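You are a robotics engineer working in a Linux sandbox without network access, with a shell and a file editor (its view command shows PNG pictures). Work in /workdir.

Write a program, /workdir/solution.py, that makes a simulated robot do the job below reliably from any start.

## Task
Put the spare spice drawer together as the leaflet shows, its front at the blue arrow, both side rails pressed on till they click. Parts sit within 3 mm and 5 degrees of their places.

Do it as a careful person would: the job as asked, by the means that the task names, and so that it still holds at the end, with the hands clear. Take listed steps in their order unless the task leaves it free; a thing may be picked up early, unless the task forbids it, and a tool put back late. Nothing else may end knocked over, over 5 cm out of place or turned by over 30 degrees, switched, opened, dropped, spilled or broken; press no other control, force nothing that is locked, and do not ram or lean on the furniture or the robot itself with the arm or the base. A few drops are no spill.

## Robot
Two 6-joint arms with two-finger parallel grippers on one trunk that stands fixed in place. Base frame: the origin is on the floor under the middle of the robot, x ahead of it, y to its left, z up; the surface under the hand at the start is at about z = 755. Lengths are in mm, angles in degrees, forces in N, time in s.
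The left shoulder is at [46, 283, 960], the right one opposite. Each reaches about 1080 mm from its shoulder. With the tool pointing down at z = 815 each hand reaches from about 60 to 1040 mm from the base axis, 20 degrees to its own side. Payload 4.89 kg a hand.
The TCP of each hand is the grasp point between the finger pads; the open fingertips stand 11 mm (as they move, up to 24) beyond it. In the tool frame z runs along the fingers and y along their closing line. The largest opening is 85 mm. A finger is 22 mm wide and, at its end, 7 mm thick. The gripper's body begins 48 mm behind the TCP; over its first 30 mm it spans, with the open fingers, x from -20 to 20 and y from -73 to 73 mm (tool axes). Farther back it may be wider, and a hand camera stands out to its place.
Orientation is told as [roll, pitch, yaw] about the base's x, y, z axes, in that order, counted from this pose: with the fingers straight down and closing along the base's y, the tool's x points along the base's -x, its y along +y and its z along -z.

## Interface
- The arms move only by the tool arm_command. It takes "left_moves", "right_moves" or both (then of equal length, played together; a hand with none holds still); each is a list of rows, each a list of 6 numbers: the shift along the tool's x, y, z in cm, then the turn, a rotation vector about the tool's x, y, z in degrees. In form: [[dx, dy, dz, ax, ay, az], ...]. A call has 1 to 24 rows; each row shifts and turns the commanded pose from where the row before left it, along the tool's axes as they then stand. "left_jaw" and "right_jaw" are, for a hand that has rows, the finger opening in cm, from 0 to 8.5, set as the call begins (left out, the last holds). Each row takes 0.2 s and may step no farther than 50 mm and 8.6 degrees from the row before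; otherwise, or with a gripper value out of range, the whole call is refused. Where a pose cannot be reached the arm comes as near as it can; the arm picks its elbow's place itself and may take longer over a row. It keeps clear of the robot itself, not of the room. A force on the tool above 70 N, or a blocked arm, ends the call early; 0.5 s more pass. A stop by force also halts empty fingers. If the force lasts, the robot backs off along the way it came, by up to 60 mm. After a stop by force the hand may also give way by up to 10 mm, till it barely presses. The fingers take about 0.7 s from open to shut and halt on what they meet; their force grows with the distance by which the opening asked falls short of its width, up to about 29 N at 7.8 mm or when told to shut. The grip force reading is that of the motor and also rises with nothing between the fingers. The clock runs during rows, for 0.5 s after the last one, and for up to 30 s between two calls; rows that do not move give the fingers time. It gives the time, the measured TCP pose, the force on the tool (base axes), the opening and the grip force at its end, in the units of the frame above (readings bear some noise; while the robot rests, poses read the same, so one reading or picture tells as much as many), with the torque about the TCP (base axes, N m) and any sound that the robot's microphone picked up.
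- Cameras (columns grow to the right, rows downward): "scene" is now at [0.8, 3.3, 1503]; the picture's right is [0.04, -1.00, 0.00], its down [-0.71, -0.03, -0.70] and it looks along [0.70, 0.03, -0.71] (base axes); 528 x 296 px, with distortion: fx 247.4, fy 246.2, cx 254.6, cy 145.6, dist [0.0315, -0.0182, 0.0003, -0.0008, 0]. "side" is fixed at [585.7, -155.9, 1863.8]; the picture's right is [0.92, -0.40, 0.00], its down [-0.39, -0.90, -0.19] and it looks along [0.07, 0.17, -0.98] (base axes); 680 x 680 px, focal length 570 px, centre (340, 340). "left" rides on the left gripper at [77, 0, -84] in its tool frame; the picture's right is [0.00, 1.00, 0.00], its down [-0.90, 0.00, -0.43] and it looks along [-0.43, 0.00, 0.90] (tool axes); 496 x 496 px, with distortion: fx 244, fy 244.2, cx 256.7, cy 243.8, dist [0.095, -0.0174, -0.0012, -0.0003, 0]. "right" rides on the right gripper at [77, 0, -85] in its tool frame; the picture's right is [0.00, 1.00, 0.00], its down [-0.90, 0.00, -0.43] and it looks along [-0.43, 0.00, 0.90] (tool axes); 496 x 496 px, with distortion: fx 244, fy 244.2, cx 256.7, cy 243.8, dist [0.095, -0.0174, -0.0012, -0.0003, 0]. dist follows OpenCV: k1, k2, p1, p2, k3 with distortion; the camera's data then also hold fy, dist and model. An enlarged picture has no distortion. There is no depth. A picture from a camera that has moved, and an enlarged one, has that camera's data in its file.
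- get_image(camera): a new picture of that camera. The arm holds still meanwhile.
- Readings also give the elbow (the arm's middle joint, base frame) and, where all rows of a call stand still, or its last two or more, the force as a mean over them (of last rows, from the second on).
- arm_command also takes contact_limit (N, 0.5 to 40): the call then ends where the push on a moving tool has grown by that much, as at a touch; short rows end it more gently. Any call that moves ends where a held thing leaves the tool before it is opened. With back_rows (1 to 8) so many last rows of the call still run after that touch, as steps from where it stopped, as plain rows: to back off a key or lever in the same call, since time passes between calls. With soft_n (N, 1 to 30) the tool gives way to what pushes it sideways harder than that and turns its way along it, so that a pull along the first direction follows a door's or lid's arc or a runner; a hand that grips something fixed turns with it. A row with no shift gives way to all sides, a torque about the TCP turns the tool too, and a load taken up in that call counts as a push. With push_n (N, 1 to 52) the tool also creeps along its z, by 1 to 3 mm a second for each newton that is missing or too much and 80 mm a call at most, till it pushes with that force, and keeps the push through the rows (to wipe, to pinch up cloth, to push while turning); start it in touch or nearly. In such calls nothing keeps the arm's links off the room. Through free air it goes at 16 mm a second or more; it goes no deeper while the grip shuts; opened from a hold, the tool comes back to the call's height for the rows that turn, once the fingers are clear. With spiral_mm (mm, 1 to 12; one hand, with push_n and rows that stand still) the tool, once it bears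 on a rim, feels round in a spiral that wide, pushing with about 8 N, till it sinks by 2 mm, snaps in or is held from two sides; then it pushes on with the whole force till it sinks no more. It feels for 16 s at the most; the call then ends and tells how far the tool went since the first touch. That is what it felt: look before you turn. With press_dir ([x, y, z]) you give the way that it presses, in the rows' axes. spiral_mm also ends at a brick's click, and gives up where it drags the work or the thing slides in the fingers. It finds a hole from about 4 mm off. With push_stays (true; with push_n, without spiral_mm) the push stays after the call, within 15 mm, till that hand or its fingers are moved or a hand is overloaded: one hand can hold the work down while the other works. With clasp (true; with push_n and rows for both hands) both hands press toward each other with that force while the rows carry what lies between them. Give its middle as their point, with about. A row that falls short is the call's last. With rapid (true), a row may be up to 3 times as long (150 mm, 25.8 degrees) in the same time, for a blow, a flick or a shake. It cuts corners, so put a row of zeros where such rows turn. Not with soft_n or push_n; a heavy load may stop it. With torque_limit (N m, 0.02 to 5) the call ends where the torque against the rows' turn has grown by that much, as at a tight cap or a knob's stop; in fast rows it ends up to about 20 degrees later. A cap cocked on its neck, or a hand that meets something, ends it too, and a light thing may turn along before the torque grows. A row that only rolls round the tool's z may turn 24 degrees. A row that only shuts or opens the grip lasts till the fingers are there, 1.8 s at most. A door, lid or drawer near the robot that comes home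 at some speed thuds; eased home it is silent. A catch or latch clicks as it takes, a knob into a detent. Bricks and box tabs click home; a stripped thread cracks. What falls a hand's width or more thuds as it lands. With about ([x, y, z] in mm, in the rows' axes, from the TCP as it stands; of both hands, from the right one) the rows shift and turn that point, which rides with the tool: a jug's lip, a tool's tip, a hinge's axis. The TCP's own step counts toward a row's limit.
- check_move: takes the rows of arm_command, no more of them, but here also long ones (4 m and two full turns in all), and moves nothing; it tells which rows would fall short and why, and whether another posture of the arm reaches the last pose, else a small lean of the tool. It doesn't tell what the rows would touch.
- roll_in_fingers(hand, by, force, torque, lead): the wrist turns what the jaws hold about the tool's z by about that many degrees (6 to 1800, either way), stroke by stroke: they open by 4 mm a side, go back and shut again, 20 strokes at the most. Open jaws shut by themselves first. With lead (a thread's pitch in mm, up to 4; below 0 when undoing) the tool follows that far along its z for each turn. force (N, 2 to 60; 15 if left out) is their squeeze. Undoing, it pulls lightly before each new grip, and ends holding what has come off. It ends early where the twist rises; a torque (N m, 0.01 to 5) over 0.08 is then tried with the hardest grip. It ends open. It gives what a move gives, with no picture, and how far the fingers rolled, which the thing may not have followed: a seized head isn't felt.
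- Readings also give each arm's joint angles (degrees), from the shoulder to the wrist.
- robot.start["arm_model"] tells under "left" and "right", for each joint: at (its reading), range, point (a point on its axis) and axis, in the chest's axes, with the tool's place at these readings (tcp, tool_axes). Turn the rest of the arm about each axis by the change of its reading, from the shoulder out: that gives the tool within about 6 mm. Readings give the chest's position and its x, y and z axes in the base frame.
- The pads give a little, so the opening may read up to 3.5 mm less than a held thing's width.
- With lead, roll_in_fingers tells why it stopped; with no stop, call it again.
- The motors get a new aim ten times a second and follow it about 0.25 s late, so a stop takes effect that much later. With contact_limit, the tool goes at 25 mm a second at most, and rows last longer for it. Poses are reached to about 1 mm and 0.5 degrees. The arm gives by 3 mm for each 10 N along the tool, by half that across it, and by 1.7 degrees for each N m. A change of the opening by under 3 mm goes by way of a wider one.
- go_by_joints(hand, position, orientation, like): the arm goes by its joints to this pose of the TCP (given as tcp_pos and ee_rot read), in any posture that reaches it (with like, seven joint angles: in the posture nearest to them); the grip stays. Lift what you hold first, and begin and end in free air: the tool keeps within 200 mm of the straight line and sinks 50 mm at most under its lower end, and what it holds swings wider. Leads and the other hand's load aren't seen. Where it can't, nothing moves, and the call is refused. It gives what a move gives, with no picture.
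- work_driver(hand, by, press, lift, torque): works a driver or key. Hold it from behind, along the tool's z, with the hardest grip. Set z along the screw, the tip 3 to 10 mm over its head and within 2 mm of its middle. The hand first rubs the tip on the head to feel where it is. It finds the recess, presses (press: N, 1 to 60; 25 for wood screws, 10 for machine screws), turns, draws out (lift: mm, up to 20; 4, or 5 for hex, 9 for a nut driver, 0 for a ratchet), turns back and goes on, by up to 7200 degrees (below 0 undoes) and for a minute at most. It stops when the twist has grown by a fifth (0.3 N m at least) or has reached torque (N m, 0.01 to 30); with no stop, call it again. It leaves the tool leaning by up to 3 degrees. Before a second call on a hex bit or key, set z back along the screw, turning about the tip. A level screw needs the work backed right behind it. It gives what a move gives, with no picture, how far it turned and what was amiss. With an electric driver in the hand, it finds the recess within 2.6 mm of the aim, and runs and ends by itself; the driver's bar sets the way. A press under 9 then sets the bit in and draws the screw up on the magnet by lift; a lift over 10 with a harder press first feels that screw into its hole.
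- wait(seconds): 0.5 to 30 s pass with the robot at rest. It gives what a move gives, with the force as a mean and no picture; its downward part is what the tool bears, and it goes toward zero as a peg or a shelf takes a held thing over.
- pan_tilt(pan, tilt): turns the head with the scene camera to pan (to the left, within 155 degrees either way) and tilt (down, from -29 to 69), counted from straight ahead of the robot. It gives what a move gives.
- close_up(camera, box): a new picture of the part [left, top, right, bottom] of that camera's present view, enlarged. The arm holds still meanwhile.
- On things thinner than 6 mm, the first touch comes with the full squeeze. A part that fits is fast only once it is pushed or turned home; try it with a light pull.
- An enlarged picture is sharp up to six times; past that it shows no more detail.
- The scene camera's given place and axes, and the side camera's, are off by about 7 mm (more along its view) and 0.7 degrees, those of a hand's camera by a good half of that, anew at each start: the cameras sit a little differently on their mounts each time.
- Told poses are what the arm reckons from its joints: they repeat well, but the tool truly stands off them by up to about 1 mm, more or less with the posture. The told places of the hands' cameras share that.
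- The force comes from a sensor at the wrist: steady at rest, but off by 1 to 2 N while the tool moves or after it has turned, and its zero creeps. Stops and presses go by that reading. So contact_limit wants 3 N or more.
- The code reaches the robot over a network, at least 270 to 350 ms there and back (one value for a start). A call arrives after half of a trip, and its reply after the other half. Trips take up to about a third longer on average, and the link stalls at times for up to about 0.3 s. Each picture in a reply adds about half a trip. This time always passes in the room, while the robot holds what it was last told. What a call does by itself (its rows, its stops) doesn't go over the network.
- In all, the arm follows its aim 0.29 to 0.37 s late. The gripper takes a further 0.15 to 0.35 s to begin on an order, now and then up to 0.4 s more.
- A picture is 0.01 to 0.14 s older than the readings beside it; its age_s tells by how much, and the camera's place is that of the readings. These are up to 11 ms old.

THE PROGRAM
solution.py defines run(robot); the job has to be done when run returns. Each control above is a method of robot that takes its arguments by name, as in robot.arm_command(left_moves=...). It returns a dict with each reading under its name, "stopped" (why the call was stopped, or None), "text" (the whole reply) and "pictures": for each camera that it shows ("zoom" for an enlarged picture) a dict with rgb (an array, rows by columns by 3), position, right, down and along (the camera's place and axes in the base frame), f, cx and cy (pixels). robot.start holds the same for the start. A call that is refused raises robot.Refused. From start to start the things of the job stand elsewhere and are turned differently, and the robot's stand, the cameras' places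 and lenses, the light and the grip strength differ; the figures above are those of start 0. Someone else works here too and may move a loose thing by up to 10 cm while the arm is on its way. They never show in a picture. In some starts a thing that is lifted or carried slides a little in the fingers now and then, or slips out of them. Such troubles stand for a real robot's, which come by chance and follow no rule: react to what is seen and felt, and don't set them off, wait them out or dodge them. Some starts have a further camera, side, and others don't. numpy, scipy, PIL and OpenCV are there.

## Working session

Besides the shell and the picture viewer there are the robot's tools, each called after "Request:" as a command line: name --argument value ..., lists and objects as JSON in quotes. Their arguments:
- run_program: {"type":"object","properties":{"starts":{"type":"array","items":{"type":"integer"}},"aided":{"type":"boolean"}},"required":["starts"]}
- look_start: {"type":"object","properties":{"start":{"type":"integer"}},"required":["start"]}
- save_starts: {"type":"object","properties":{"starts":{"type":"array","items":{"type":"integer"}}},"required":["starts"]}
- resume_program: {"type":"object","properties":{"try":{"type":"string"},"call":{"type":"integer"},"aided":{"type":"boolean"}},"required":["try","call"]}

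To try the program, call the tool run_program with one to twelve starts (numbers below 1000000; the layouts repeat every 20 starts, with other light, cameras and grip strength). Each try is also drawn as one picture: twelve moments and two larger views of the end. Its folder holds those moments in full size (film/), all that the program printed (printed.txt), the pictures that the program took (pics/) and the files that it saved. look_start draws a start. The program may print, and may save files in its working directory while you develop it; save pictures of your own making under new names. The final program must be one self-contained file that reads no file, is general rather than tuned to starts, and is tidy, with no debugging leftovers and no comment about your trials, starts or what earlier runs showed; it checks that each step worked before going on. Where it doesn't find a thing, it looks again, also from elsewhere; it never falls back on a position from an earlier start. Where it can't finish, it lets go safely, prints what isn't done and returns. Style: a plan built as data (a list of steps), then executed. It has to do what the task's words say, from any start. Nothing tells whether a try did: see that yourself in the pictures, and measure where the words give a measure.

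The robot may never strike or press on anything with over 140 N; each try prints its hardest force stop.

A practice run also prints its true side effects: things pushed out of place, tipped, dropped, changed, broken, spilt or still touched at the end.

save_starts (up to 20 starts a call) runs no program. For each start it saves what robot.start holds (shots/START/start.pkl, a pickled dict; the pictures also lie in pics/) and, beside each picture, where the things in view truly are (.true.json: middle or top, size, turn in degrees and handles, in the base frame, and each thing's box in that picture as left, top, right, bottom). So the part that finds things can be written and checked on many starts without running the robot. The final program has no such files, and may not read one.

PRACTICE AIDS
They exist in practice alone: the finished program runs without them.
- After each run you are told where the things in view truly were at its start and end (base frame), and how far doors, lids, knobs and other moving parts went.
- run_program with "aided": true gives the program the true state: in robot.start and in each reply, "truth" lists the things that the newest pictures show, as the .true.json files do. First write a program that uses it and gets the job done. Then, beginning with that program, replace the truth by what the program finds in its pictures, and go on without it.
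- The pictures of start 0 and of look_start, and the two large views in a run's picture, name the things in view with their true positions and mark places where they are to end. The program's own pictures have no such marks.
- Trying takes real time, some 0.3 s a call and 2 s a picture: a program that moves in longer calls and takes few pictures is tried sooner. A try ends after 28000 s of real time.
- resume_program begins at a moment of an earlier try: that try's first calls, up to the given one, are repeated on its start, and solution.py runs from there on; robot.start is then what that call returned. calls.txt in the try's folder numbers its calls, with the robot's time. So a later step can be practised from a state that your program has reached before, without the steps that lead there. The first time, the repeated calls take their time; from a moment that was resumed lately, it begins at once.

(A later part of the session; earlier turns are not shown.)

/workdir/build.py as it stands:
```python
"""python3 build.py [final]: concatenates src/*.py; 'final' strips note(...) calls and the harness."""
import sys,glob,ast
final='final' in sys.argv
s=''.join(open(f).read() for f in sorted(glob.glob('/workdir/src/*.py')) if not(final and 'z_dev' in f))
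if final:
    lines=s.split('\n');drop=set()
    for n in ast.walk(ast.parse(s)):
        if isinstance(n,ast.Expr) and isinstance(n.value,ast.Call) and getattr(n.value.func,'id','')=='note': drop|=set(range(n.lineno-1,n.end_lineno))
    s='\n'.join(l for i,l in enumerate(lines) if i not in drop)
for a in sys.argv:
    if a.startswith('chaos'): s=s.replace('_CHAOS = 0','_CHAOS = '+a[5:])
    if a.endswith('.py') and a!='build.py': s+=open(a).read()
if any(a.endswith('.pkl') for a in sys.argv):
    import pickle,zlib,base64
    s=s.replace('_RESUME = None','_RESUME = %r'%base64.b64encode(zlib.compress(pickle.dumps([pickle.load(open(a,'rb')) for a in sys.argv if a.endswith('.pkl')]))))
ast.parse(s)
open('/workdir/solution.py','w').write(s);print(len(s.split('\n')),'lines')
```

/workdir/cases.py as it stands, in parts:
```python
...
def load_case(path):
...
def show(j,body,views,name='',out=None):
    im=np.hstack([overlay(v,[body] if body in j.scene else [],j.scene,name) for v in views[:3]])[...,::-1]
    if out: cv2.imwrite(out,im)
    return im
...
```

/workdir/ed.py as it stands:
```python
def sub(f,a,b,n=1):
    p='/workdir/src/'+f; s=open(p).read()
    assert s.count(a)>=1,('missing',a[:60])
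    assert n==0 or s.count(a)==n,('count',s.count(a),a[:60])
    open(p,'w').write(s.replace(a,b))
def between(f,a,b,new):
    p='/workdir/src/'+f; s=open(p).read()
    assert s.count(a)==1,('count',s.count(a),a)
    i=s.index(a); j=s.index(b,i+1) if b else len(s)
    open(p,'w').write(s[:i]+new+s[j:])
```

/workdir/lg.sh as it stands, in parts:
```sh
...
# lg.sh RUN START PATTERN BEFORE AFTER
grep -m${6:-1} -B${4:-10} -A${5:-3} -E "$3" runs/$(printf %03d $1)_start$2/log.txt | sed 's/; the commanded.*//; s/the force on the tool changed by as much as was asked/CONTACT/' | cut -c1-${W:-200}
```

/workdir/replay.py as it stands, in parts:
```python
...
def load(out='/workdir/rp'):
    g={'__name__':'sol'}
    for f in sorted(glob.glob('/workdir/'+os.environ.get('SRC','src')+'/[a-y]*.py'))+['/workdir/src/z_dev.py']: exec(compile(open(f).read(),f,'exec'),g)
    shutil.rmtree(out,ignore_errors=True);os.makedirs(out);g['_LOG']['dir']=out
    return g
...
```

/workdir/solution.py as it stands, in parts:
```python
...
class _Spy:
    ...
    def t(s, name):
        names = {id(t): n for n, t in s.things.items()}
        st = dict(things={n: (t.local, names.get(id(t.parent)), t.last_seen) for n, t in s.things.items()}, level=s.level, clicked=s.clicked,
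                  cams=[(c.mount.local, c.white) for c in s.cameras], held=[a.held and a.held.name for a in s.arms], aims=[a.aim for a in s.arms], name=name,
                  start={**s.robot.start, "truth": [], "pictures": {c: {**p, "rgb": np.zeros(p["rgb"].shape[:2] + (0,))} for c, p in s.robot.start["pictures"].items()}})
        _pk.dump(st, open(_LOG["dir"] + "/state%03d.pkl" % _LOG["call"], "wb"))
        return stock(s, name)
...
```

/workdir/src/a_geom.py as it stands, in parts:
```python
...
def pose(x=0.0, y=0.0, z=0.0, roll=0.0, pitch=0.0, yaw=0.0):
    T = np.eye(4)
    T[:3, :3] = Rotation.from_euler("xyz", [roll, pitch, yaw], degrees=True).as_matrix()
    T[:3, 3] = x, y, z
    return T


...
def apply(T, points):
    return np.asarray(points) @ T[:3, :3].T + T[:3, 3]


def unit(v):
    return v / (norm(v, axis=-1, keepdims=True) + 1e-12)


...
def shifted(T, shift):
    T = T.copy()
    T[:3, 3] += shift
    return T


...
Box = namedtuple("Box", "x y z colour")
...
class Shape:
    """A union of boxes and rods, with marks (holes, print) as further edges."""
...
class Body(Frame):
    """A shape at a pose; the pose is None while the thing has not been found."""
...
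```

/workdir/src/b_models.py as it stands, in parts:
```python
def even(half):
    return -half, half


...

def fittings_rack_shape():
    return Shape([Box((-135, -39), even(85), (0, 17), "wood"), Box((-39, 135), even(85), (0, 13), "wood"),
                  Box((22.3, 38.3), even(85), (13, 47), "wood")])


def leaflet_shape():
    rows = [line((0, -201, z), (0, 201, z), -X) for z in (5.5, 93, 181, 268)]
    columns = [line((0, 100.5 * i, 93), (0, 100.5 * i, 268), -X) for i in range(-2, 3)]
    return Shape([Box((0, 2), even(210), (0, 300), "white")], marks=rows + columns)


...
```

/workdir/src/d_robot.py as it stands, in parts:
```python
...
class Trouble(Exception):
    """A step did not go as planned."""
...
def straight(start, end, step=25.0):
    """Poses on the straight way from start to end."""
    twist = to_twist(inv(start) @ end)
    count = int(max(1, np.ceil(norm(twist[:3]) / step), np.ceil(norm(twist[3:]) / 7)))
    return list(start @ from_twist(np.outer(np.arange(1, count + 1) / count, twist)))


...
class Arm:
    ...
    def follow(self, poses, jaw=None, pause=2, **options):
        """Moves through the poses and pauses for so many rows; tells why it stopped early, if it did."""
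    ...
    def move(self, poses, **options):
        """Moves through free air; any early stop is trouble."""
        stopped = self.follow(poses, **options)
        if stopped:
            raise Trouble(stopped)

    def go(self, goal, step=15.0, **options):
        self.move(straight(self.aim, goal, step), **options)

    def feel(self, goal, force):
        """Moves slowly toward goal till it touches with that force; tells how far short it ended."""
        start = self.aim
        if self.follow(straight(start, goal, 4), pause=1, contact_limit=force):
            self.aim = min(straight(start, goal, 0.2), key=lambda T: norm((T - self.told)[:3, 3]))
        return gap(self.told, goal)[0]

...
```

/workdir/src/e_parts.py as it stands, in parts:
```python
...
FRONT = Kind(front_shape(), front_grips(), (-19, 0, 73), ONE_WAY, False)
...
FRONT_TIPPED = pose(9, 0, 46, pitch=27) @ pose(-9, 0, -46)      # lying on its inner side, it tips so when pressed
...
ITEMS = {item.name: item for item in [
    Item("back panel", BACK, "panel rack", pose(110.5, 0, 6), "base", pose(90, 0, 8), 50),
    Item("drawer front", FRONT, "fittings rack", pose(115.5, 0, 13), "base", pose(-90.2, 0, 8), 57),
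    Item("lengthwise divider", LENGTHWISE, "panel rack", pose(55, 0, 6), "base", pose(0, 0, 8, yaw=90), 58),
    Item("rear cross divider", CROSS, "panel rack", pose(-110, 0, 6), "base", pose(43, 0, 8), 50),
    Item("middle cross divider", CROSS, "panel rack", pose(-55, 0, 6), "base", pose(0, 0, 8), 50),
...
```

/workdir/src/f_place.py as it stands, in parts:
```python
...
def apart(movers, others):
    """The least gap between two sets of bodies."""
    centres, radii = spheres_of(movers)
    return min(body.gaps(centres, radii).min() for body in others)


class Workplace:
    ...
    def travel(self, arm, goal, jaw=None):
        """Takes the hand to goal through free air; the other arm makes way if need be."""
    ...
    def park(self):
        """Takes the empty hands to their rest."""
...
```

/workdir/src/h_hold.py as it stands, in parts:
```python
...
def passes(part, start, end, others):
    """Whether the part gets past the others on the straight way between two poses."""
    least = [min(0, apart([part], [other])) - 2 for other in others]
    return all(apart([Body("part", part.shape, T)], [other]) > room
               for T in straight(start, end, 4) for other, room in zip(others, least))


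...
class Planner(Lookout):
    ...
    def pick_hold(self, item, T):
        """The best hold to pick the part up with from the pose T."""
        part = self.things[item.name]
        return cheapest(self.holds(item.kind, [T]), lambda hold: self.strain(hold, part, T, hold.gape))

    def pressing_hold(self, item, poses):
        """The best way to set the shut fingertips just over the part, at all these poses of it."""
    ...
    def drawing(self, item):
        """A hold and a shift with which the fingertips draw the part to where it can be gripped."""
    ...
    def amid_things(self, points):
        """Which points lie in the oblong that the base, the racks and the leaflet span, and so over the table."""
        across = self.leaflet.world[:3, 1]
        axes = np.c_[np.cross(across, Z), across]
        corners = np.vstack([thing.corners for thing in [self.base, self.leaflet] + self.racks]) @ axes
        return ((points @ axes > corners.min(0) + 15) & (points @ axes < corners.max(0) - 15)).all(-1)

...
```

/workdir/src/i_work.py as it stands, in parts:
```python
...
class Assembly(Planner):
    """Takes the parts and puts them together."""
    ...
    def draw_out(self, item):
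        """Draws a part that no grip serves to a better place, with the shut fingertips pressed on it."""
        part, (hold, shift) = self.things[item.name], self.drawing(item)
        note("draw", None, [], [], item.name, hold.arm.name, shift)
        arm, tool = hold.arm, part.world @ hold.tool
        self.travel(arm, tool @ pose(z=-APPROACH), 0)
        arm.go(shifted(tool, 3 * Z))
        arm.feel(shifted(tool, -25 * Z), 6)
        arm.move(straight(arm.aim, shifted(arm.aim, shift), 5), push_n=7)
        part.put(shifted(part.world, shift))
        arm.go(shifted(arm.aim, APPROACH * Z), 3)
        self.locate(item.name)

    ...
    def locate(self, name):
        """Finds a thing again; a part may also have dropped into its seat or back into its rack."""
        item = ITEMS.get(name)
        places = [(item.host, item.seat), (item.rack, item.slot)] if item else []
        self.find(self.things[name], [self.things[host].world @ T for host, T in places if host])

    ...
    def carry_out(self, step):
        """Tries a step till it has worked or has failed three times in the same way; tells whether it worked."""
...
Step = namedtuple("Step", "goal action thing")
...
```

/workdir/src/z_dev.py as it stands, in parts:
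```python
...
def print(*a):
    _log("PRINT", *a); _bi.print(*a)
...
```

View /workdir/v/x.jpg

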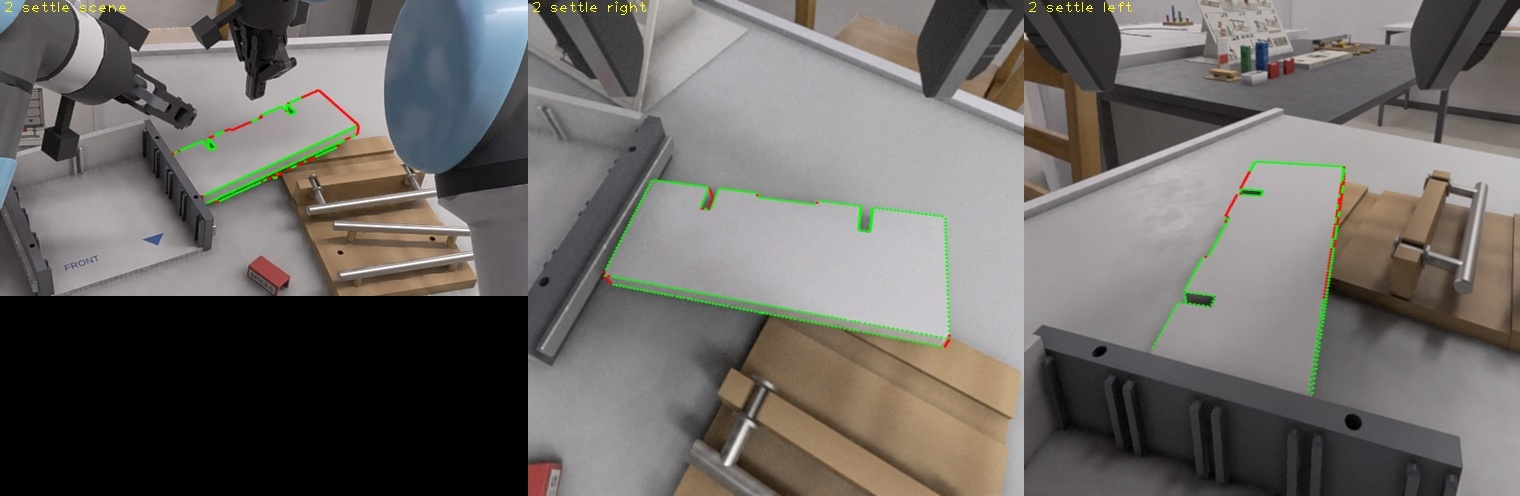

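```bash
cd /workdir; cat > e.py <<'EOF'
from ed import *
f='h_hold.py'
between(f,'    def drawing(','    def amid_things','''    def drawing(self, item):
        """A hold and a shift with which the fingertips draw the part to where it can be gripped."""
        part = self.things[item.name]
        start, others = part.world, [thing for thing in self.scene if thing is not part]
        tips = item.kind is FRONT and start[2, 0] < -0.95
        for length, yaw in itertools.product((40, 70, 110, 160), range(0, 360, 30)):
            shift = apply(pose(yaw=yaw), unit(start[:3, 1] * [1, 1, 0]) * length)
            end, rest = shifted(start, shift), shifted(start @ FRONT_TIPPED if tips else start, 0.85 * shift)
            if (self.amid_things(part.middle + shift) and passes(part, start, end, others)
                    and not (tips and apart([Body("part", part.shape, rest)], others) < 3) and self.pick_hold(item, rest)):
                hold = self.pressing_hold(item, [start] + straight(start, end))
                if hold:
                    return hold, shift
        raise Trouble("no hand can get at the %s" % part.name)

''')
EOF
python3 e.py; python3 pt.py rp/013_start24/state104.pkl;  python3 build.py rp/013_start20/state142.pkl rp/013_start21/state131.pkl rp/013_start23/state146.pkl rp/013_start24/state104.pkl
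```

```text
rp/013_start24/state104.pkl drawer front [ 775. -251.  771. -109.   83.  -87.] axes [  1. -12. -99. -38.  92. -11.  93.  38.  -4.] base [718. -10. 754.  -0.   0.  18.] racks [689. 274. 754.   0.   0.   2.] [ 696. -350.  754.    0.    0.    6.]
   28s DRAWr[40. -5.  0.] | dr:L y24 l-24 t-179 | RELAY(132)
2136 lines
```

Request:
resume_program --try "013_start24" --call 104 --aided true

```text
start 24: the program ran to its end; ended at 517 s after 65 calls; force stops 0; side effects: none; picture: runs/017_start24/film.png
truly, at the start (base frame, mm): drawer base middle [719.0, -9.0, 784.0], turned -72.0 degrees; back panel middle [797.0, 279.0, 790.0], turned -88.0 degrees; drawer front middle [801.0, -337.0, 806.0], turned -84.0 degrees; lengthwise divider middle [744.0, 277.0, 784.0], turned -88.0 degrees; cross divider middle [689.0, 275.0, 784.0], turned -88.0 degrees; cross divider middle [634.0, 273.0, 784.0], turned -88.0 degrees; cross divider middle [579.0, 270.0, 784.0], turned -88.0 degrees; bar handle middle [711.0, -347.0, 793.0], turned -84.0 degrees; label clip middle [600.0, -204.0, 766.0], turned 39.0 degrees; side rail middle [582.0, -362.0, 780.0], turned 6.0 degrees; side rail middle [632.0, -371.0, 789.0], turned -8.0 degrees; panel rack middle [689.0, 275.0, 762.0], turned -88.0 degrees; fittings rack middle [697.0, -349.0, 778.0], turned -84.0 degrees; leaflet middle [964.0, 193.0, 888.0], turned -91.0 degrees
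truly, at the end (base frame, mm): drawer base middle [719.0, -9.0, 784.0], turned -72.0 degrees; back panel middle [802.0, 18.0, 792.0], turned -72.0 degrees; drawer front middle [810.0, -235.0, 779.0], turned -70.0 degrees; lengthwise divider middle [744.0, 277.0, 784.0], turned -88.0 degrees; cross divider middle [689.0, 275.0, 784.0], turned -88.0 degrees; cross divider middle [634.0, 273.0, 784.0], turned -88.0 degrees; cross divider middle [579.0, 270.0, 784.0], turned -88.0 degrees; bar handle middle [711.0, -348.0, 793.0], turned -84.0 degrees; label clip middle [600.0, -204.0, 766.0], turned 39.0 degrees; side rail middle [582.0, -362.0, 780.0], turned 6.0 degrees; side rail middle [632.0, -371.0, 789.0], turned -8.0 degrees; fittings rack middle [697.0, -349.0, 778.0], turned -84.0 degrees
While trying to fit: the right arm fell short
While trying to fit: no hand can get at the drawer front
While trying to fit: the right arm fell short
While trying to fit: the right arm fell short
resumed: False True
```

Request:
resume_program --try "013_start21" --call 131 --aided true

```text
start 21: the program ran to its end; ended at 590 s after 46 calls; force stops 0; side effects: none; picture: runs/018_start21/film.png
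truly, at the start (base frame, mm): drawer base middle [683.0, -29.0, 784.0], turned -94.0 degrees; back panel middle [754.0, 205.0, 790.0], turned -112.0 degrees; drawer front middle [802.0, -419.0, 806.0], turned -102.0 degrees; lengthwise divider middle [706.0, 225.0, 784.0], turned -112.0 degrees; cross divider middle [655.0, 246.0, 784.0], turned -112.0 degrees; cross divider middle [604.0, 267.0, 784.0], turned -112.0 degrees; cross divider middle [553.0, 288.0, 784.0], turned -112.0 degrees; bar handle middle [713.0, -400.0, 793.0], turned -102.0 degrees; label clip middle [624.0, -191.0, 766.0], turned 167.0 degrees; side rail middle [586.0, -373.0, 780.0], turned -12.0 degrees; side rail middle [635.0, -384.0, 780.0], turned -12.0 degrees; fittings rack middle [699.0, -397.0, 778.0], turned -102.0 degrees; panel rack middle [655.0, 246.0, 762.0], turned -112.0 degrees; leaflet middle [926.0, 170.0, 888.0], turned -90.0 degrees
truly, at the end (base frame, mm): drawer base middle [683.0, -27.0, 784.0], turned -94.0 degrees; back panel middle [771.0, -33.0, 792.0], turned -94.0 degrees; drawer front middle [584.0, -21.0, 801.0], turned -94.0 degrees; lengthwise divider middle [706.0, 225.0, 784.0], turned -112.0 degrees; cross divider middle [655.0, 246.0, 784.0], turned -112.0 degrees; cross divider middle [604.0, 267.0, 784.0], turned -112.0 degrees; cross divider middle [553.0, 288.0, 784.0], turned -112.0 degrees; bar handle middle [713.0, -400.0, 793.0], turned -102.0 degrees; label clip middle [624.0, -191.0, 766.0], turned 167.0 degrees; side rail middle [587.0, -374.0, 780.0], turned -12.0 degrees; side rail middle [635.0, -384.0, 780.0], turned -12.0 degrees; fittings rack middle [699.0, -397.0, 778.0], turned -102.0 degrees
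resumed: True True
```

```bash
cd /workdir; sed 's/; the commanded.*//; s/the force on the tool changed by as much as was asked/CONTACT/' runs/017_start24/log.txt | cut -c1-260 | head -9; python3 - <<'EOF'
import pickle
f=open('/workdir/runs/017_start24/replies.pkl','rb')
while 1:
    n,kw,r=pickle.load(f)
    if 'push_n' in kw: print(kw['right_moves'][:1],len(kw['right_moves']),r['text'][-400:],[k for k in r]); break
EOF
```

```text
#1 14s draw drawer front right [39.64 -5.37 0.00]
  c1 t330 R n19 {'jaw': 0.0} [842.3, -221.9, 879.6] [0.0, 0.0, -67.7] F [0.2, 0.2, -0.1] w 0.00
  c2 t333 R n6  [842.2, -221.8, 827.3] [0.0, 0.0, -67.7] F [-0.1, 0.1, -0.2] w 0.00
  c3 t334 R n9 {'contact_limit': 6} [843.1, -221.6, 820.9] [0.3, -0.1, -67.7] F [-0.9, -0.6, 0.9] w 0.00 stopped in row 5 (right hand): CONTACT
  c4 t337 R n10 {'push_n': 7} [881.5, -228.0, 798.1] [0.3, -0.1, -67.7] F [0.1, 0.4, -0.2] w 0.00
PRINT While trying to fit: the right arm fell short
  c5 t339 R n4  [881.8, -227.6, 848.7] [0.3, -0.1, -67.7] F [0.0, -0.2, 0.2] w 0.00
  c6 t341 R n5  [881.7, -227.5, 914.5] [0.0, 0.1, -67.7] F [-0.2, -0.3, -0.4] w 0.00
  c7 t346 L n17 {'jaw': 8.5} [448.1, 519.1, 1059.5] [-0.1, -0.1, 0.2] F [3.4, 1.5, -2.6] w 85.20
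[[-0.2500143727106888, 0.4330044034852108, 0.0, -2.1386915793264475e-31, 1.2646179780554844e-30, -1.1240471367623783e-15]] 10 rce: [0.03, 0.07, -0.03]
right_wrist_torque: [-0.05, 0.02, -0.01]
right_width: 0.0
right_finger_force: 15.8
right_joint angles: [4.0, 59.2, 0.0, 51.5, 110.9, 90.0, 71.7]
right_elbow: [424.1, -386.9, 1177.9]
right joints allow a turn about the tool's z of: [100.0, -240.0]
chest position: [-0.0, -0.2, 960.0]
chest axes: [[1.0, 0.0, 0.0], [0.0, 1.0, 0.0], [0.0, 0.0, 1.0]]
head pan, tilt: [-5.4, 44.9] ['stopped', 'text', 'time_s', 'left_tcp_pos', 'left_ee_rot', 'left_force', 'left_mean force', 'left_wrist_torque', 'left_width', 'left_finger_force', 'left_joint angles', 'left_elbow', 'right_tcp_pos', 'right_ee_rot', 'right_force', 'right_mean force', 'right_wrist_torque', 'right_width', 'right_finger_force', 'right_joint angles', 'right_elbow', "right joints allow a turn about the tool's z of", 'chest position', 'chest axes', 'head pan, tilt', 'truth', 'pictures']
```

```bash
cd /workdir; cat cases.py | head -40; ls runs/013_start24/*.pkl
```

```text
"""Loads the dumped vision cases (runs/*/case*.pkl)."""
import os;os.environ['OPENBLAS_NUM_THREADS']='1'
import sys,glob,pickle,time,types,cv2,numpy as np
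cv2.setNumThreads(1)
sys.modules['sol']=types.ModuleType('sol');g=sys.modules['sol'].__dict__
for f in sorted(glob.glob('/workdir/src/*.py')): exec(compile(open(f).read().replace('\n_wrap()\n','\n'),f,'exec'),g)
globals().update({k:v for k,v in g.items() if not k.startswith('__') and k not in('print','run')})
rpy,overlay,fmt=g['_rpy'],g['_overlay'],g['_fmt']
NOTES=[]
g['note']=lambda tag,body,views,scene,*a:NOTES.append((tag,body and body.world,a))
class Offline(Assembly):
    def shoot(s,*a): return []
START=pickle.load(open('/workdir/shots/0/start.pkl','rb'))
def load_case(path):
    c=pickle.load(open(path,'rb'));j=Offline(types.SimpleNamespace(start=START));j.table.local=pose(z=c['level']);j.calibrated=True
    for n,(T,p) in c['things'].items(): j.things[n].put(T)
    for n,(T,p) in c['things'].items():
        if p: j.things[n].put(T,j.things[p])
    views=[]
    for v in c['views']:
        T=v['world'];cam=types.SimpleNamespace(name=v['name'],stand=Frame(T,anchor=T),mount=Frame(np.eye(4)),white=v['white'])
        pic=dict(rgb=cv2.imdecode(v['png'],1),f=v['f'],cx=v['centre'][0]+.5,cy=v['centre'][1]+.5,position=T[:3,3],right=T[:3,0],down=T[:3,1],along=T[:3,2])
        views.append(View(pic,cam,[Body(n,Shape([Box(*b) for b in B],[Rod(*r) for r in R]),W) for n,W,B,R in v['blinds']]))
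    return c,j,j.things[c['body']],views
def show(j,body,views,name='',out=None):
    im=np.hstack([overlay(v,[body] if body in j.scene else [],j.scene,name) for v in views[:3]])[...,::-1]
    if out: cv2.imwrite(out,im)
    return im
def stack(ims,out='/workdir/v/x.jpg',k=1):
    w=max(i.shape[1] for i in ims);im=np.vstack([np.pad(i,((0,0),(0,w-i.shape[1]),(0,0))) for i in ims]);cv2.imwrite(out,cv2.resize(im,None,fx=k,fy=k,interpolation=cv2.INTER_AREA))
def solve(path):
    c,j,body,views=load_case(path);NOTES.clear();t=time.time()
    if c['tag']=='discover': ok=j.discover(body,views,c['spot'])
    elif c['tag']=='confirm': ok=j.confirm(body,views,*c['args'])
    else:
        arm=j.arms[0];arm.tool=Frame(c['tool']);arm.held=body;body.put(body.world,arm.tool);arm.width=c.get('width',0);ok=j.see_in_hand(arm,views)
    tag,T,a=[n for n in NOTES if n[0]=='settle'][0];ms=[m for m in a if isinstance(m,Match)];k=int(np.argmax([m.share+m.weakest/3 for m in ms]))
    print(path.replace('/workdir/','').replace('runs/','').replace('_start','/').replace('case','').replace('.pkl',''),c['body'][:12],len(views),'OK ' if ok else 'no ','%ds'%(time.time()-t),np.round(rpy(T)).astype(int),fmt(ms[k]),'#%d'%k,flush=True)
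    body.put(T);return j,body,views
if __name__=='__main__':
runs/013_start24/case014_confirm.pkl
runs/013_start24/case024_confirm.pkl
runs/013_start24/case025_discover.pkl
runs/013_start24/case045_confirm.pkl
runs/013_start24/case047_discover.pkl
runs/013_start24/case050_confirm.pkl
runs/013_start24/case053_confirm.pkl
runs/013_start24/replies.pkl
```

```bash
cd /workdir; cat > e.py <<'EOF'
from ed import *
between('b_models.py','def fittings_rack_shape','def leaflet_shape','''def fittings_rack_shape():
    stops, tops = (-135, -39, 22.3, 38.3, 87.5, 105.5, 135), (17, 13, 47, 13, 6, 13)
    return Shape([Box(stops[i:i + 2], even(85), (0, top), "wood") for i, top in enumerate(tops)])


''')
sub('i_work.py','arm.move(straight(arm.aim, shifted(arm.aim, shift), 5), push_n=7)','arm.follow(straight(arm.aim, shifted(arm.aim, shift), 5), push_n=8)')
EOF
python3 e.py; cat > d.py <<'EOF'
from cases import *
c,j,b,v=load_case('runs/013_start24/case047_discover.pkl')
show(j,j.racks[1],v,out='v/x.jpg')
EOF
python3 d.py; python3 pt.py rp/013_start24/state104.pkl
```

```text
rp/013_start24/state104.pkl drawer front [ 775. -251.  771. -109.   83.  -87.] axes [  1. -12. -99. -38.  92. -11.  93.  38.  -4.] base [718. -10. 754.  -0.   0.  18.] racks [689. 274. 754.   0.   0.   2.] [ 696. -350.  754.    0.    0.    6.]
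   11s <<While trying to fit: no hand can get at the drawer front>>
```

View /workdir/v/x.jpg

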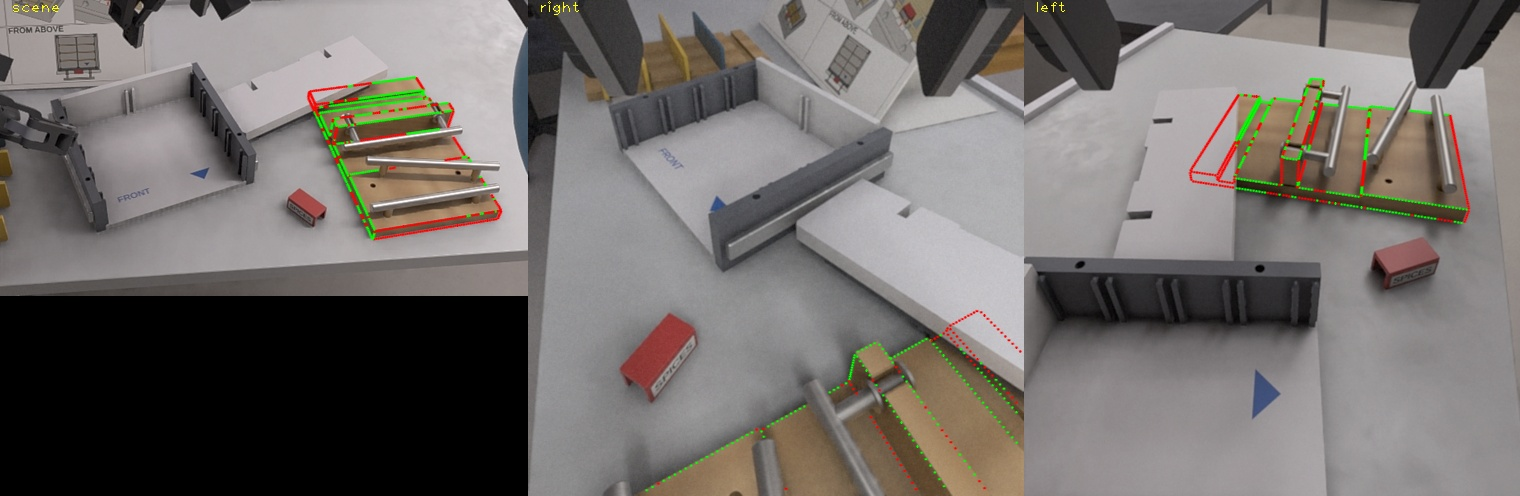

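```bash
cd /workdir; cat > exp.py <<'EOF'

def _experiment(s):
    item = ITEMS["drawer front"]; part = s.things[item.name]
    hold = s.pressing_hold(item._replace(kind=item.kind._replace(spot=(-27, 0, 20))), [part.world]); arm = hold.arm
    tool = part.world @ hold.tool
    s.park(); s.travel(arm, shifted(tool, 40 * Z), 0); arm.feel(shifted(tool, -20 * Z), 5); arm.go(shifted(tool, 50 * Z))
    s.locate(item.name)
    print("resumed:", s.carry_out(Step("fit", Assembly.mount, item.name)), s.carry_out(Step("withdraw", Assembly.withdraw, None)))
EOF
python3 build.py rp/013_start23/state146.pkl exp.py
```

```text
2144 lines
```

Request:
resume_program --try "013_start23" --call 146 --aided true

```text
start 23: the program ran to its end; ended at 1153 s after 149 calls; force stops 0; side effects: none; picture: runs/019_start23/film.png
truly, at the start (base frame, mm): drawer base middle [571.0, 22.0, 784.0], turned -83.0 degrees; back panel middle [659.0, 364.0, 790.0], turned -96.0 degrees; drawer front middle [767.0, -227.0, 806.0], turned -68.0 degrees; lengthwise divider middle [607.0, 369.0, 784.0], turned -96.0 degrees; cross divider middle [552.0, 375.0, 784.0], turned -96.0 degrees; cross divider middle [497.0, 380.0, 784.0], turned -96.0 degrees; cross divider middle [443.0, 386.0, 784.0], turned -96.0 degrees; bar handle middle [683.0, -261.0, 793.0], turned -68.0 degrees; label clip middle [777.0, -25.0, 766.0], turned -173.0 degrees; side rail middle [563.0, -309.0, 780.0], turned 22.0 degrees; side rail middle [609.0, -290.0, 780.0], turned 22.0 degrees; fittings rack middle [670.0, -266.0, 778.0], turned -68.0 degrees; panel rack middle [552.0, 375.0, 762.0], turned -96.0 degrees; leaflet middle [819.0, 273.0, 888.0], turned -89.0 degrees
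truly, at the end (base frame, mm): drawer base middle [571.0, 22.0, 784.0], turned -83.0 degrees; back panel middle [658.0, 33.0, 792.0], turned -83.0 degrees; drawer front middle [472.0, 10.0, 801.0], turned -83.0 degrees; lengthwise divider middle [607.0, 369.0, 784.0], turned -96.0 degrees; cross divider middle [552.0, 375.0, 784.0], turned -96.0 degrees; cross divider middle [497.0, 380.0, 784.0], turned -96.0 degrees; cross divider middle [443.0, 386.0, 784.0], turned -96.0 degrees; bar handle middle [683.0, -261.0, 793.0], turned -68.0 degrees; label clip middle [777.0, -25.0, 766.0], turned -172.0 degrees; side rail middle [563.0, -309.0, 780.0], turned 22.0 degrees; side rail middle [609.0, -290.0, 780.0], turned 22.0 degrees; panel rack middle [552.0, 375.0, 762.0], turned -96.0 degrees; fittings rack middle [670.0, -266.0, 778.0], turned -68.0 degrees
While trying to fit: the drawer front does not go home
resumed: True True
```

```bash
cd /workdir; grep -E "draw |truth drawer front|push_n|hold|relay|PRINT|settle drawer" runs/019_start23/log.txt | cut -c1-150 | head -70
```

```text
#1 446s settle drawer front [769.79 -181.11 782.80 179.60 64.52 -155.97] True M(0.62 0.43) M(0.61 0.43) M(0.61 0.43) M(0.61 0.44)
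#2 495s draw drawer front right [45.43 -100.18 0.00]
  c15 t505 R n24 {'push_n': 8} [883.4, -249.4, 801.5] [0.2, 0.0, 24.1] F [0.4, 3.8, 7.5] w 0.00
      truth drawer front [821.0, -198.0, 774.0] -71.00 117
#3 549s settle drawer front [804.08 -272.60 783.87 179.63 62.51 -162.40] False M(0.12 0.06) M(0.28 0.04) M(0.27 0.05) M(0.29 0.07)
#4 551s settle drawer front [775.74 -224.24 763.11 -0.47 -3.88 21.66] False M(0.11 0.05) M(0.09 0.04) M(0.16 0.08) M(0.14 0.08)
#5 578s settle drawer front [784.08 -210.66 783.94 -179.79 62.44 -162.02] True M(0.12 0.05) M(0.66 0.49) M(0.66 0.49) M(0.66 0.49) M(0.66 0.48) M(0.66
#6 599s settle drawer front [784.07 -210.61 783.82 -179.82 62.47 -162.05] True M(0.70 0.54)
#7 641s draw drawer front right [21.44 -66.64 0.00]
  c30 t602 R n16 {'push_n': 8} [876.2, -252.1, 800.7] [0.4, 0.3, -72.3] F [1.2, 5.0, 7.2] w 0.00
      truth drawer front [821.0, -200.0, 774.0] -74.00 117
#8 705s settle drawer front [800.52 -270.71 783.71 179.70 62.31 -164.37] False M(0.30 0.07) M(0.39 0.12) M(0.39 0.12) M(0.35 0.07)
#9 708s settle drawer front [777.89 -224.44 765.96 0.06 -1.21 22.41] False M(0.10 0.07) M(0.09 0.05) M(0.11 0.05) M(0.12 0.04)
#10 744s settle drawer front [783.31 -210.31 783.92 -179.99 62.27 -164.17] True M(0.07 0.01) M(0.75 0.59) M(0.75 0.59) M(0.75 0.59) M(0.75 0.59) M(0.5
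#11 771s settle drawer front [783.36 -210.37 783.83 -179.98 62.32 -164.18] True M(0.77 0.63)
#12 821s draw drawer front right [19.08 -67.35 0.00]
  c43 t691 R n16 {'push_n': 8} [873.9, -254.9, 800.1] [0.2, 0.5, -74.2] F [1.2, 6.3, 9.2] w 0.00
      truth drawer front [821.0, -201.0, 774.0] -77.00 117
#13 879s settle drawer front [799.73 -279.21 783.80 -177.92 62.69 -165.47] False M(0.29 0.05) M(0.29 0.05) M(0.32 0.09) M(0.32 0.09)
#14 881s settle drawer front [779.64 -224.21 767.26 -1.04 -3.13 21.72] False M(0.12 0.04) M(0.14 0.07) M(0.15 0.05) M(0.14 0.07)
#15 908s settle drawer front [784.13 -210.65 783.00 179.31 62.72 -167.13] True M(0.06 0.02) M(0.63 0.35) M(0.44 0.04) M(0.62 0.34) M(0.63 0.34) M(0.42
#16 939s settle drawer front [783.90 -210.63 783.14 179.48 62.72 -167.05] True M(0.65 0.36) M(0.65 0.36) M(0.65 0.36) M(0.65 0.36)
#17 959s draw drawer front right [9.16 -38.94 0.00]
  c56 t774 R n10 {'push_n': 8} [865.5, -230.4, 800.9] [0.4, 0.0, -76.8] F [1.0, 5.4, 7.7] w 0.00
#18 1009s settle drawer front [791.31 -247.07 784.57 -179.79 62.53 -166.42] False M(0.35 0.05) M(0.35 0.05) M(0.35 0.05) M(0.35 0.05)
#19 1011s settle drawer front [772.93 -224.10 767.04 0.20 2.14 22.05] False M(0.12 0.04) M(0.13 0.04) M(0.13 0.05) M(0.05 0.02)
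#20 1036s settle drawer front [782.88 -211.32 784.33 -179.90 62.42 -166.60] True M(0.11 0.04) M(0.67 0.47) M(0.67 0.47) M(0.51 0.21) M(0.57 0.27) M(0.
#21 1066s settle drawer front [782.99 -211.37 784.00 179.99 62.58 -166.67] True M(0.70 0.50) M(0.70 0.50) M(0.70 0.50) M(0.70 0.50)
#22 1087s draw drawer front right [9.22 -38.92 0.00]
  c70 t862 R n10 {'push_n': 8} [864.3, -231.0, 801.2] [0.3, 0.2, -76.6] F [1.7, 5.9, 8.5] w 0.00
      truth drawer front [822.0, -213.0, 774.0] -76.00 118
#23 1153s settle drawer front [791.65 -250.88 784.30 179.88 62.02 -166.44] False M(0.35 0.03) M(0.35 0.05) M(0.35 0.05) M(0.38 0.03)
#24 1155s settle drawer front [774.16 -224.45 767.76 -0.24 1.53 21.84] False M(0.07 0.04) M(0.09 0.05) M(0.10 0.05) M(0.09 0.05)
#25 1182s settle drawer front [784.71 -222.64 784.54 179.95 61.98 -166.46] True M(0.12 0.10) M(0.66 0.41) M(0.66 0.41) M(0.66 0.41) M(0.66 0.41) M(0.6
#26 1211s settle drawer front [784.75 -222.56 784.30 179.88 62.04 -166.51] True M(0.68 0.43) M(0.68 0.43) M(0.68 0.43) M(0.68 0.43)
#27 1234s draw drawer front right [27.56 -28.99 0.00]
  c86 t962 R n10 {'push_n': 8} [883.6, -233.4, 789.3] [0.0, 0.0, -76.5] F [-0.5, 0.2, 4.1] w 0.00
#28 1302s settle drawer front [807.57 -251.13 770.74 -168.17 78.50 -155.12] False M(0.06 0.02) M(0.13 0.03) M(0.13 0.04) M(0.08 0.04)
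#29 1304s settle drawer front [777.08 -223.96 767.82 -0.08 -1.35 21.41] False M(0.14 0.09) M(0.11 0.04) M(0.12 0.06) M(0.16 0.07)
#30 1331s settle drawer front [784.65 -222.47 784.53 -179.88 61.81 -166.35] True M(0.09 0.01) M(0.71 0.56) M(0.71 0.56) M(0.71 0.56) M(0.71 0.56) M(0.
#31 1357s settle drawer front [784.61 -222.43 784.45 -179.95 61.85 -166.40] True M(0.74 0.60)
#32 1370s hold drawer front right 9 [-19.00 -131.79 17.85 -32.85 32.85 85.58]
#33 1392s settle drawer front [784.54 -222.15 784.86 -179.73 61.82 -166.25] True M(0.76 0.57)
      truth drawer front [823.0, -213.0, 880.0] -77.00 118
#34 1411s relay drawer front right [-19.00 -131.79 17.85 -32.85 32.85 85.58] [-19.00 -2.66 79.00 -120.95 -120.95 -12.71] [469.00 170.63 992.44 -75.00 
      truth drawer front [461.0, 210.0, 1003.0] -93.00 74
#35 1453s settle drawer front [107.80 -20.21 76.22 43.07 0.30 -90.56] True M(0.76 0.60)
PRINT While trying to fit: the drawer front does not go home
#37 1497s settle drawer front [-12.43 19.94 76.19 167.58 0.19 89.78] True M(0.81 0.59)
      truth drawer front [471.0, 8.0, 909.0] -83.00 0
#38 1527s settle drawer front [-14.87 18.65 76.55 167.60 0.08 90.00] True M(0.78 0.66)
      truth drawer front [473.0, 10.0, 866.0] -83.00 0
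#41 1538s settle drawer front [-14.41 18.90 76.09 167.65 0.09 89.89] True M(0.79 0.61)
      truth drawer front [473.0, 10.0, 801.0] -83.00 0
#45 1559s settle drawer front [-14.41 18.67 76.61 167.64 0.07 90.02] True M(0.70 0.47) M(0.70 0.47) M(0.70 0.47) M(0.70 0.47) M(0.65 0.40) M(0.65 0.41
#48 1577s settle drawer front [-89.34 0.26 7.95 -0.02 -1.02 0.05] True M(0.76 0.54)
PRINT resumed: True True
```

```bash
cd /workdir; python3 - <<'EOF'
from ed import *
sub('i_work.py','5), push_n=8)','5), push_n=14)')
EOF
cat fk.sh; time ./fk.sh 2>&1 | cut -c1-220; python3 build.py final; awk 'length>120{print FNR": "length}' solution.py | tr '\n' ' '; python3 -m pyflakes solution.py 2>&1 | head
```

```text
#!/bin/bash
cd /workdir; timeout 560 python3 fake.py 0 1 2 3 4 5 6 7 8 9 > /tmp/a.txt 2>&1 & timeout 560 python3 fake.py 10 11 12 13 14 15 16 17 18 19 > /tmp/b.txt 2>&1; wait; tail -qn 14 /tmp/a.txt /tmp/b.txt | cut -c1-330
0 18s c135 r1291 ba:L | dr:R | le:L | re:L y22 | mi:L y22 | fr:L y22 | le:R | ri:R | ba:R | la:R l-12
1 23s c140 r1413 ba:L | dr:R | le:L | re:L y-22 | mi:L y-22 | fr:L y-22 | le:R | ri:R | ba:R | la:R y11
2 15s c152 r1608 la:L | DOWN[ 530. -180.  764.] | ba:L | dr:R | le:L | re:L y-22 | mi:L y-22 | fr:L y-22 | le:R | ri:R | ba:R | la:R
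3 12s c137 r1339 ba:L | dr:R | le:L | re:L y22 | mi:L y22 | fr:L y-22 | le:R | ri:R | ba:R | la:R
4 9s c135 r1241 loose | ba:L | dr:R | le:L | re:L y22 | mi:L y22 | fr:L y22 | le:R | ri:R | ba:R | la:R
5 56s c139 r1389 ba:L | dr:R l12 | le:L | re:L y-22 | mi:L y-22 | fr:L y-22 | le:R t-14 | ri:R | ba:R l12 | la:R y-26 l41
6 29s c150 r1519 la:L | DOWN[ 610. -120.  764.] | ba:L l-12 | dr:R | le:L | re:L y-22 | mi:L y22 | fr:L y22 | le:R l12 | ri:R | ba:R | la:R
7 11s c137 r1322 ba:L | dr:R | le:L | re:L y22 | mi:L y-22 | fr:L y-22 | le:R | ri:R | ba:R | la:L
8 32s c139 r1387 ba:L | dr:R l12 | le:L | re:L y-22 | mi:L y-22 | fr:L y-22 | le:R t-14 | ri:R | ba:R l12 | la:R y13 l-24
9 23s c144 r1481 loose | ba:L | dr:R l-12 | le:L | re:L y-22 | mi:L y-22 | fr:L y-22 | le:R | ri:R | ba:R y20 l-12 | la:R
10 19s c132 r1221 ba:L | dr:R | le:L | re:L y-22 | mi:L y-22 | fr:L y-22 | le:R | ri:R | ba:R | la:R l-12
11 16s c138 r1357 ba:L | dr:R | le:L | re:L y-22 | mi:L y-22 | fr:L y-22 | le:R | ri:R | ba:R | la:L
12 14s c146 r1407 la:R | DOWN[ 570. -180.  764.] | ba:L | dr:R | le:L | re:L y-22 | mi:L y-22 | fr:L y-22 | le:R | ri:R | ba:R | la:R
13 11s c145 r1438 ba:L | dr:R | le:L | re:L y-22 | mi:L y22 | fr:L y22 | le:R | ri:R | ba:R | la:R
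14 14s c135 r1280 ba:L | dr:R | le:L | re:L y22 | mi:L y-22 | fr:L y-22 | le:R | ri:R | ba:R | la:R
15 17s c133 r1239 ba:L | dr:R | le:L | re:L y22 | mi:L y22 | fr:L y22 | le:R | ri:R | ba:R | la:R y-12 l12
16 15s c143 r1567 ba:L | dr:R | le:L | re:L y22 | mi:L y22 | fr:L y22 | le:R | ri:R | ba:R | la:R
17 11s c138 r1329 ba:L | dr:R | le:L | re:L y22 | mi:L y22 | fr:L y22 | le:R | ri:R | ba:R | la:R
18 13s c144 r1314 la:R | DOWN[ 910. -220.  764.] | ba:L | dr:R | le:L | re:L y22 | mi:L y22 | fr:L y22 | le:R | ri:R | ba:R | la:R
19 18s c141 r1455 ba:L | dr:R | le:L | re:L y-22 | mi:L y-22 | fr:L y-22 | le:R | ri:R | ba:R | la:L
1996 lines
697: 122 862: 123 1312: 121 1391: 121 1567: 123 1615: 137 1624: 127 
python3.13: No module named pyflakes
real	3m56.291s
user	6m19.853s
sys	0m0.275s
```

```bash
cd /workdir; awk 'length>120{print FNR": "$0}' solution.py; cat > lint.py <<'EOF'
import ast,re,collections
s=open('/workdir/solution.py').read();t=ast.parse(s)
uses=collections.Counter(n.id if isinstance(n,ast.Name) else n.attr for n in ast.walk(t) if isinstance(n,(ast.Name,ast.Attribute)) and isinstance(n.ctx,ast.Load))
for n in ast.walk(t):
    if isinstance(n,(ast.FunctionDef,ast.ClassDef)) and not uses[n.name] and n.name not in('run','__init__'): print('unused def',n.name)
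    if isinstance(n,(ast.Import,ast.ImportFrom)):
        for a in n.names:
            if not uses[a.asname or a.name]: print('unused import',a.name)
    if isinstance(n,ast.Attribute) and isinstance(n.ctx,ast.Store) and not uses[n.attr]: print('unused attr',n.attr)
    if isinstance(n,ast.FunctionDef):
        ld={x.id for x in ast.walk(n) if isinstance(x,ast.Name) and isinstance(x.ctx,ast.Load)}
        for v in {x.id for x in ast.walk(n) if isinstance(x,ast.Name) and isinstance(x.ctx,ast.Store)}|{a.arg for a in n.args.args}:
            if v not in ld and v not in('_',): print('unused local',n.name,v)
for n in t.body:
    if isinstance(n,ast.Assign):
        for x in ast.walk(n):
            if isinstance(x,ast.Name) and isinstance(x.ctx,ast.Store) and not uses[x.id]: print('unused global',x.id)
for i,l in enumerate(s.split('\n')):
    if len(l)>120 or l!=l.rstrip(): print('line',i+1,len(l))
EOF
python3 lint.py
```

```text
697:         edges = self._gather(self.edge_maps, direction, points + unit(across) * edge.radii[:, None], lengths * open_edges)
862:         links = [(self.shoulder + 138 * inward, elbow + 138 * inward, 58), (elbow + 205 * inward, elbow - 50 * inward, 60),
1312:             return self.settle(body, views, grid_poses(spot[0] + steps, spot[1] + steps, range(-63, 64, 7), rest), 9, 40)
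1391:         blue = [sum(view.is_colour("blue", view.tones_at(apply(T, [BLUE_ARROW]))).sum() for view in views) for T in ends]
1567:                     and not (tips and apart([Body("part", part.shape, rest)], others) < 3) and self.pick_hold(item, rest)):
1615:                     shifted(self.carried(part.shape, pose(*spot, pitch=pitch, yaw=yaw) @ axes_pose(0 * Z, -Z, Y) @ inv(fork)), Z * rise))
1624:             room = min(self.clearance(sum(bodies, []), part), apart(bodies[0][:1], bodies[1]), apart(bodies[1][:1], bodies[0]))
unused local loaded self
unused local freedom self
unused local let_go self
unused local withdraw name
line 697 122
line 862 123
line 1312 121
line 1391 121
line 1567 123
line 1615 137
line 1624 127
```

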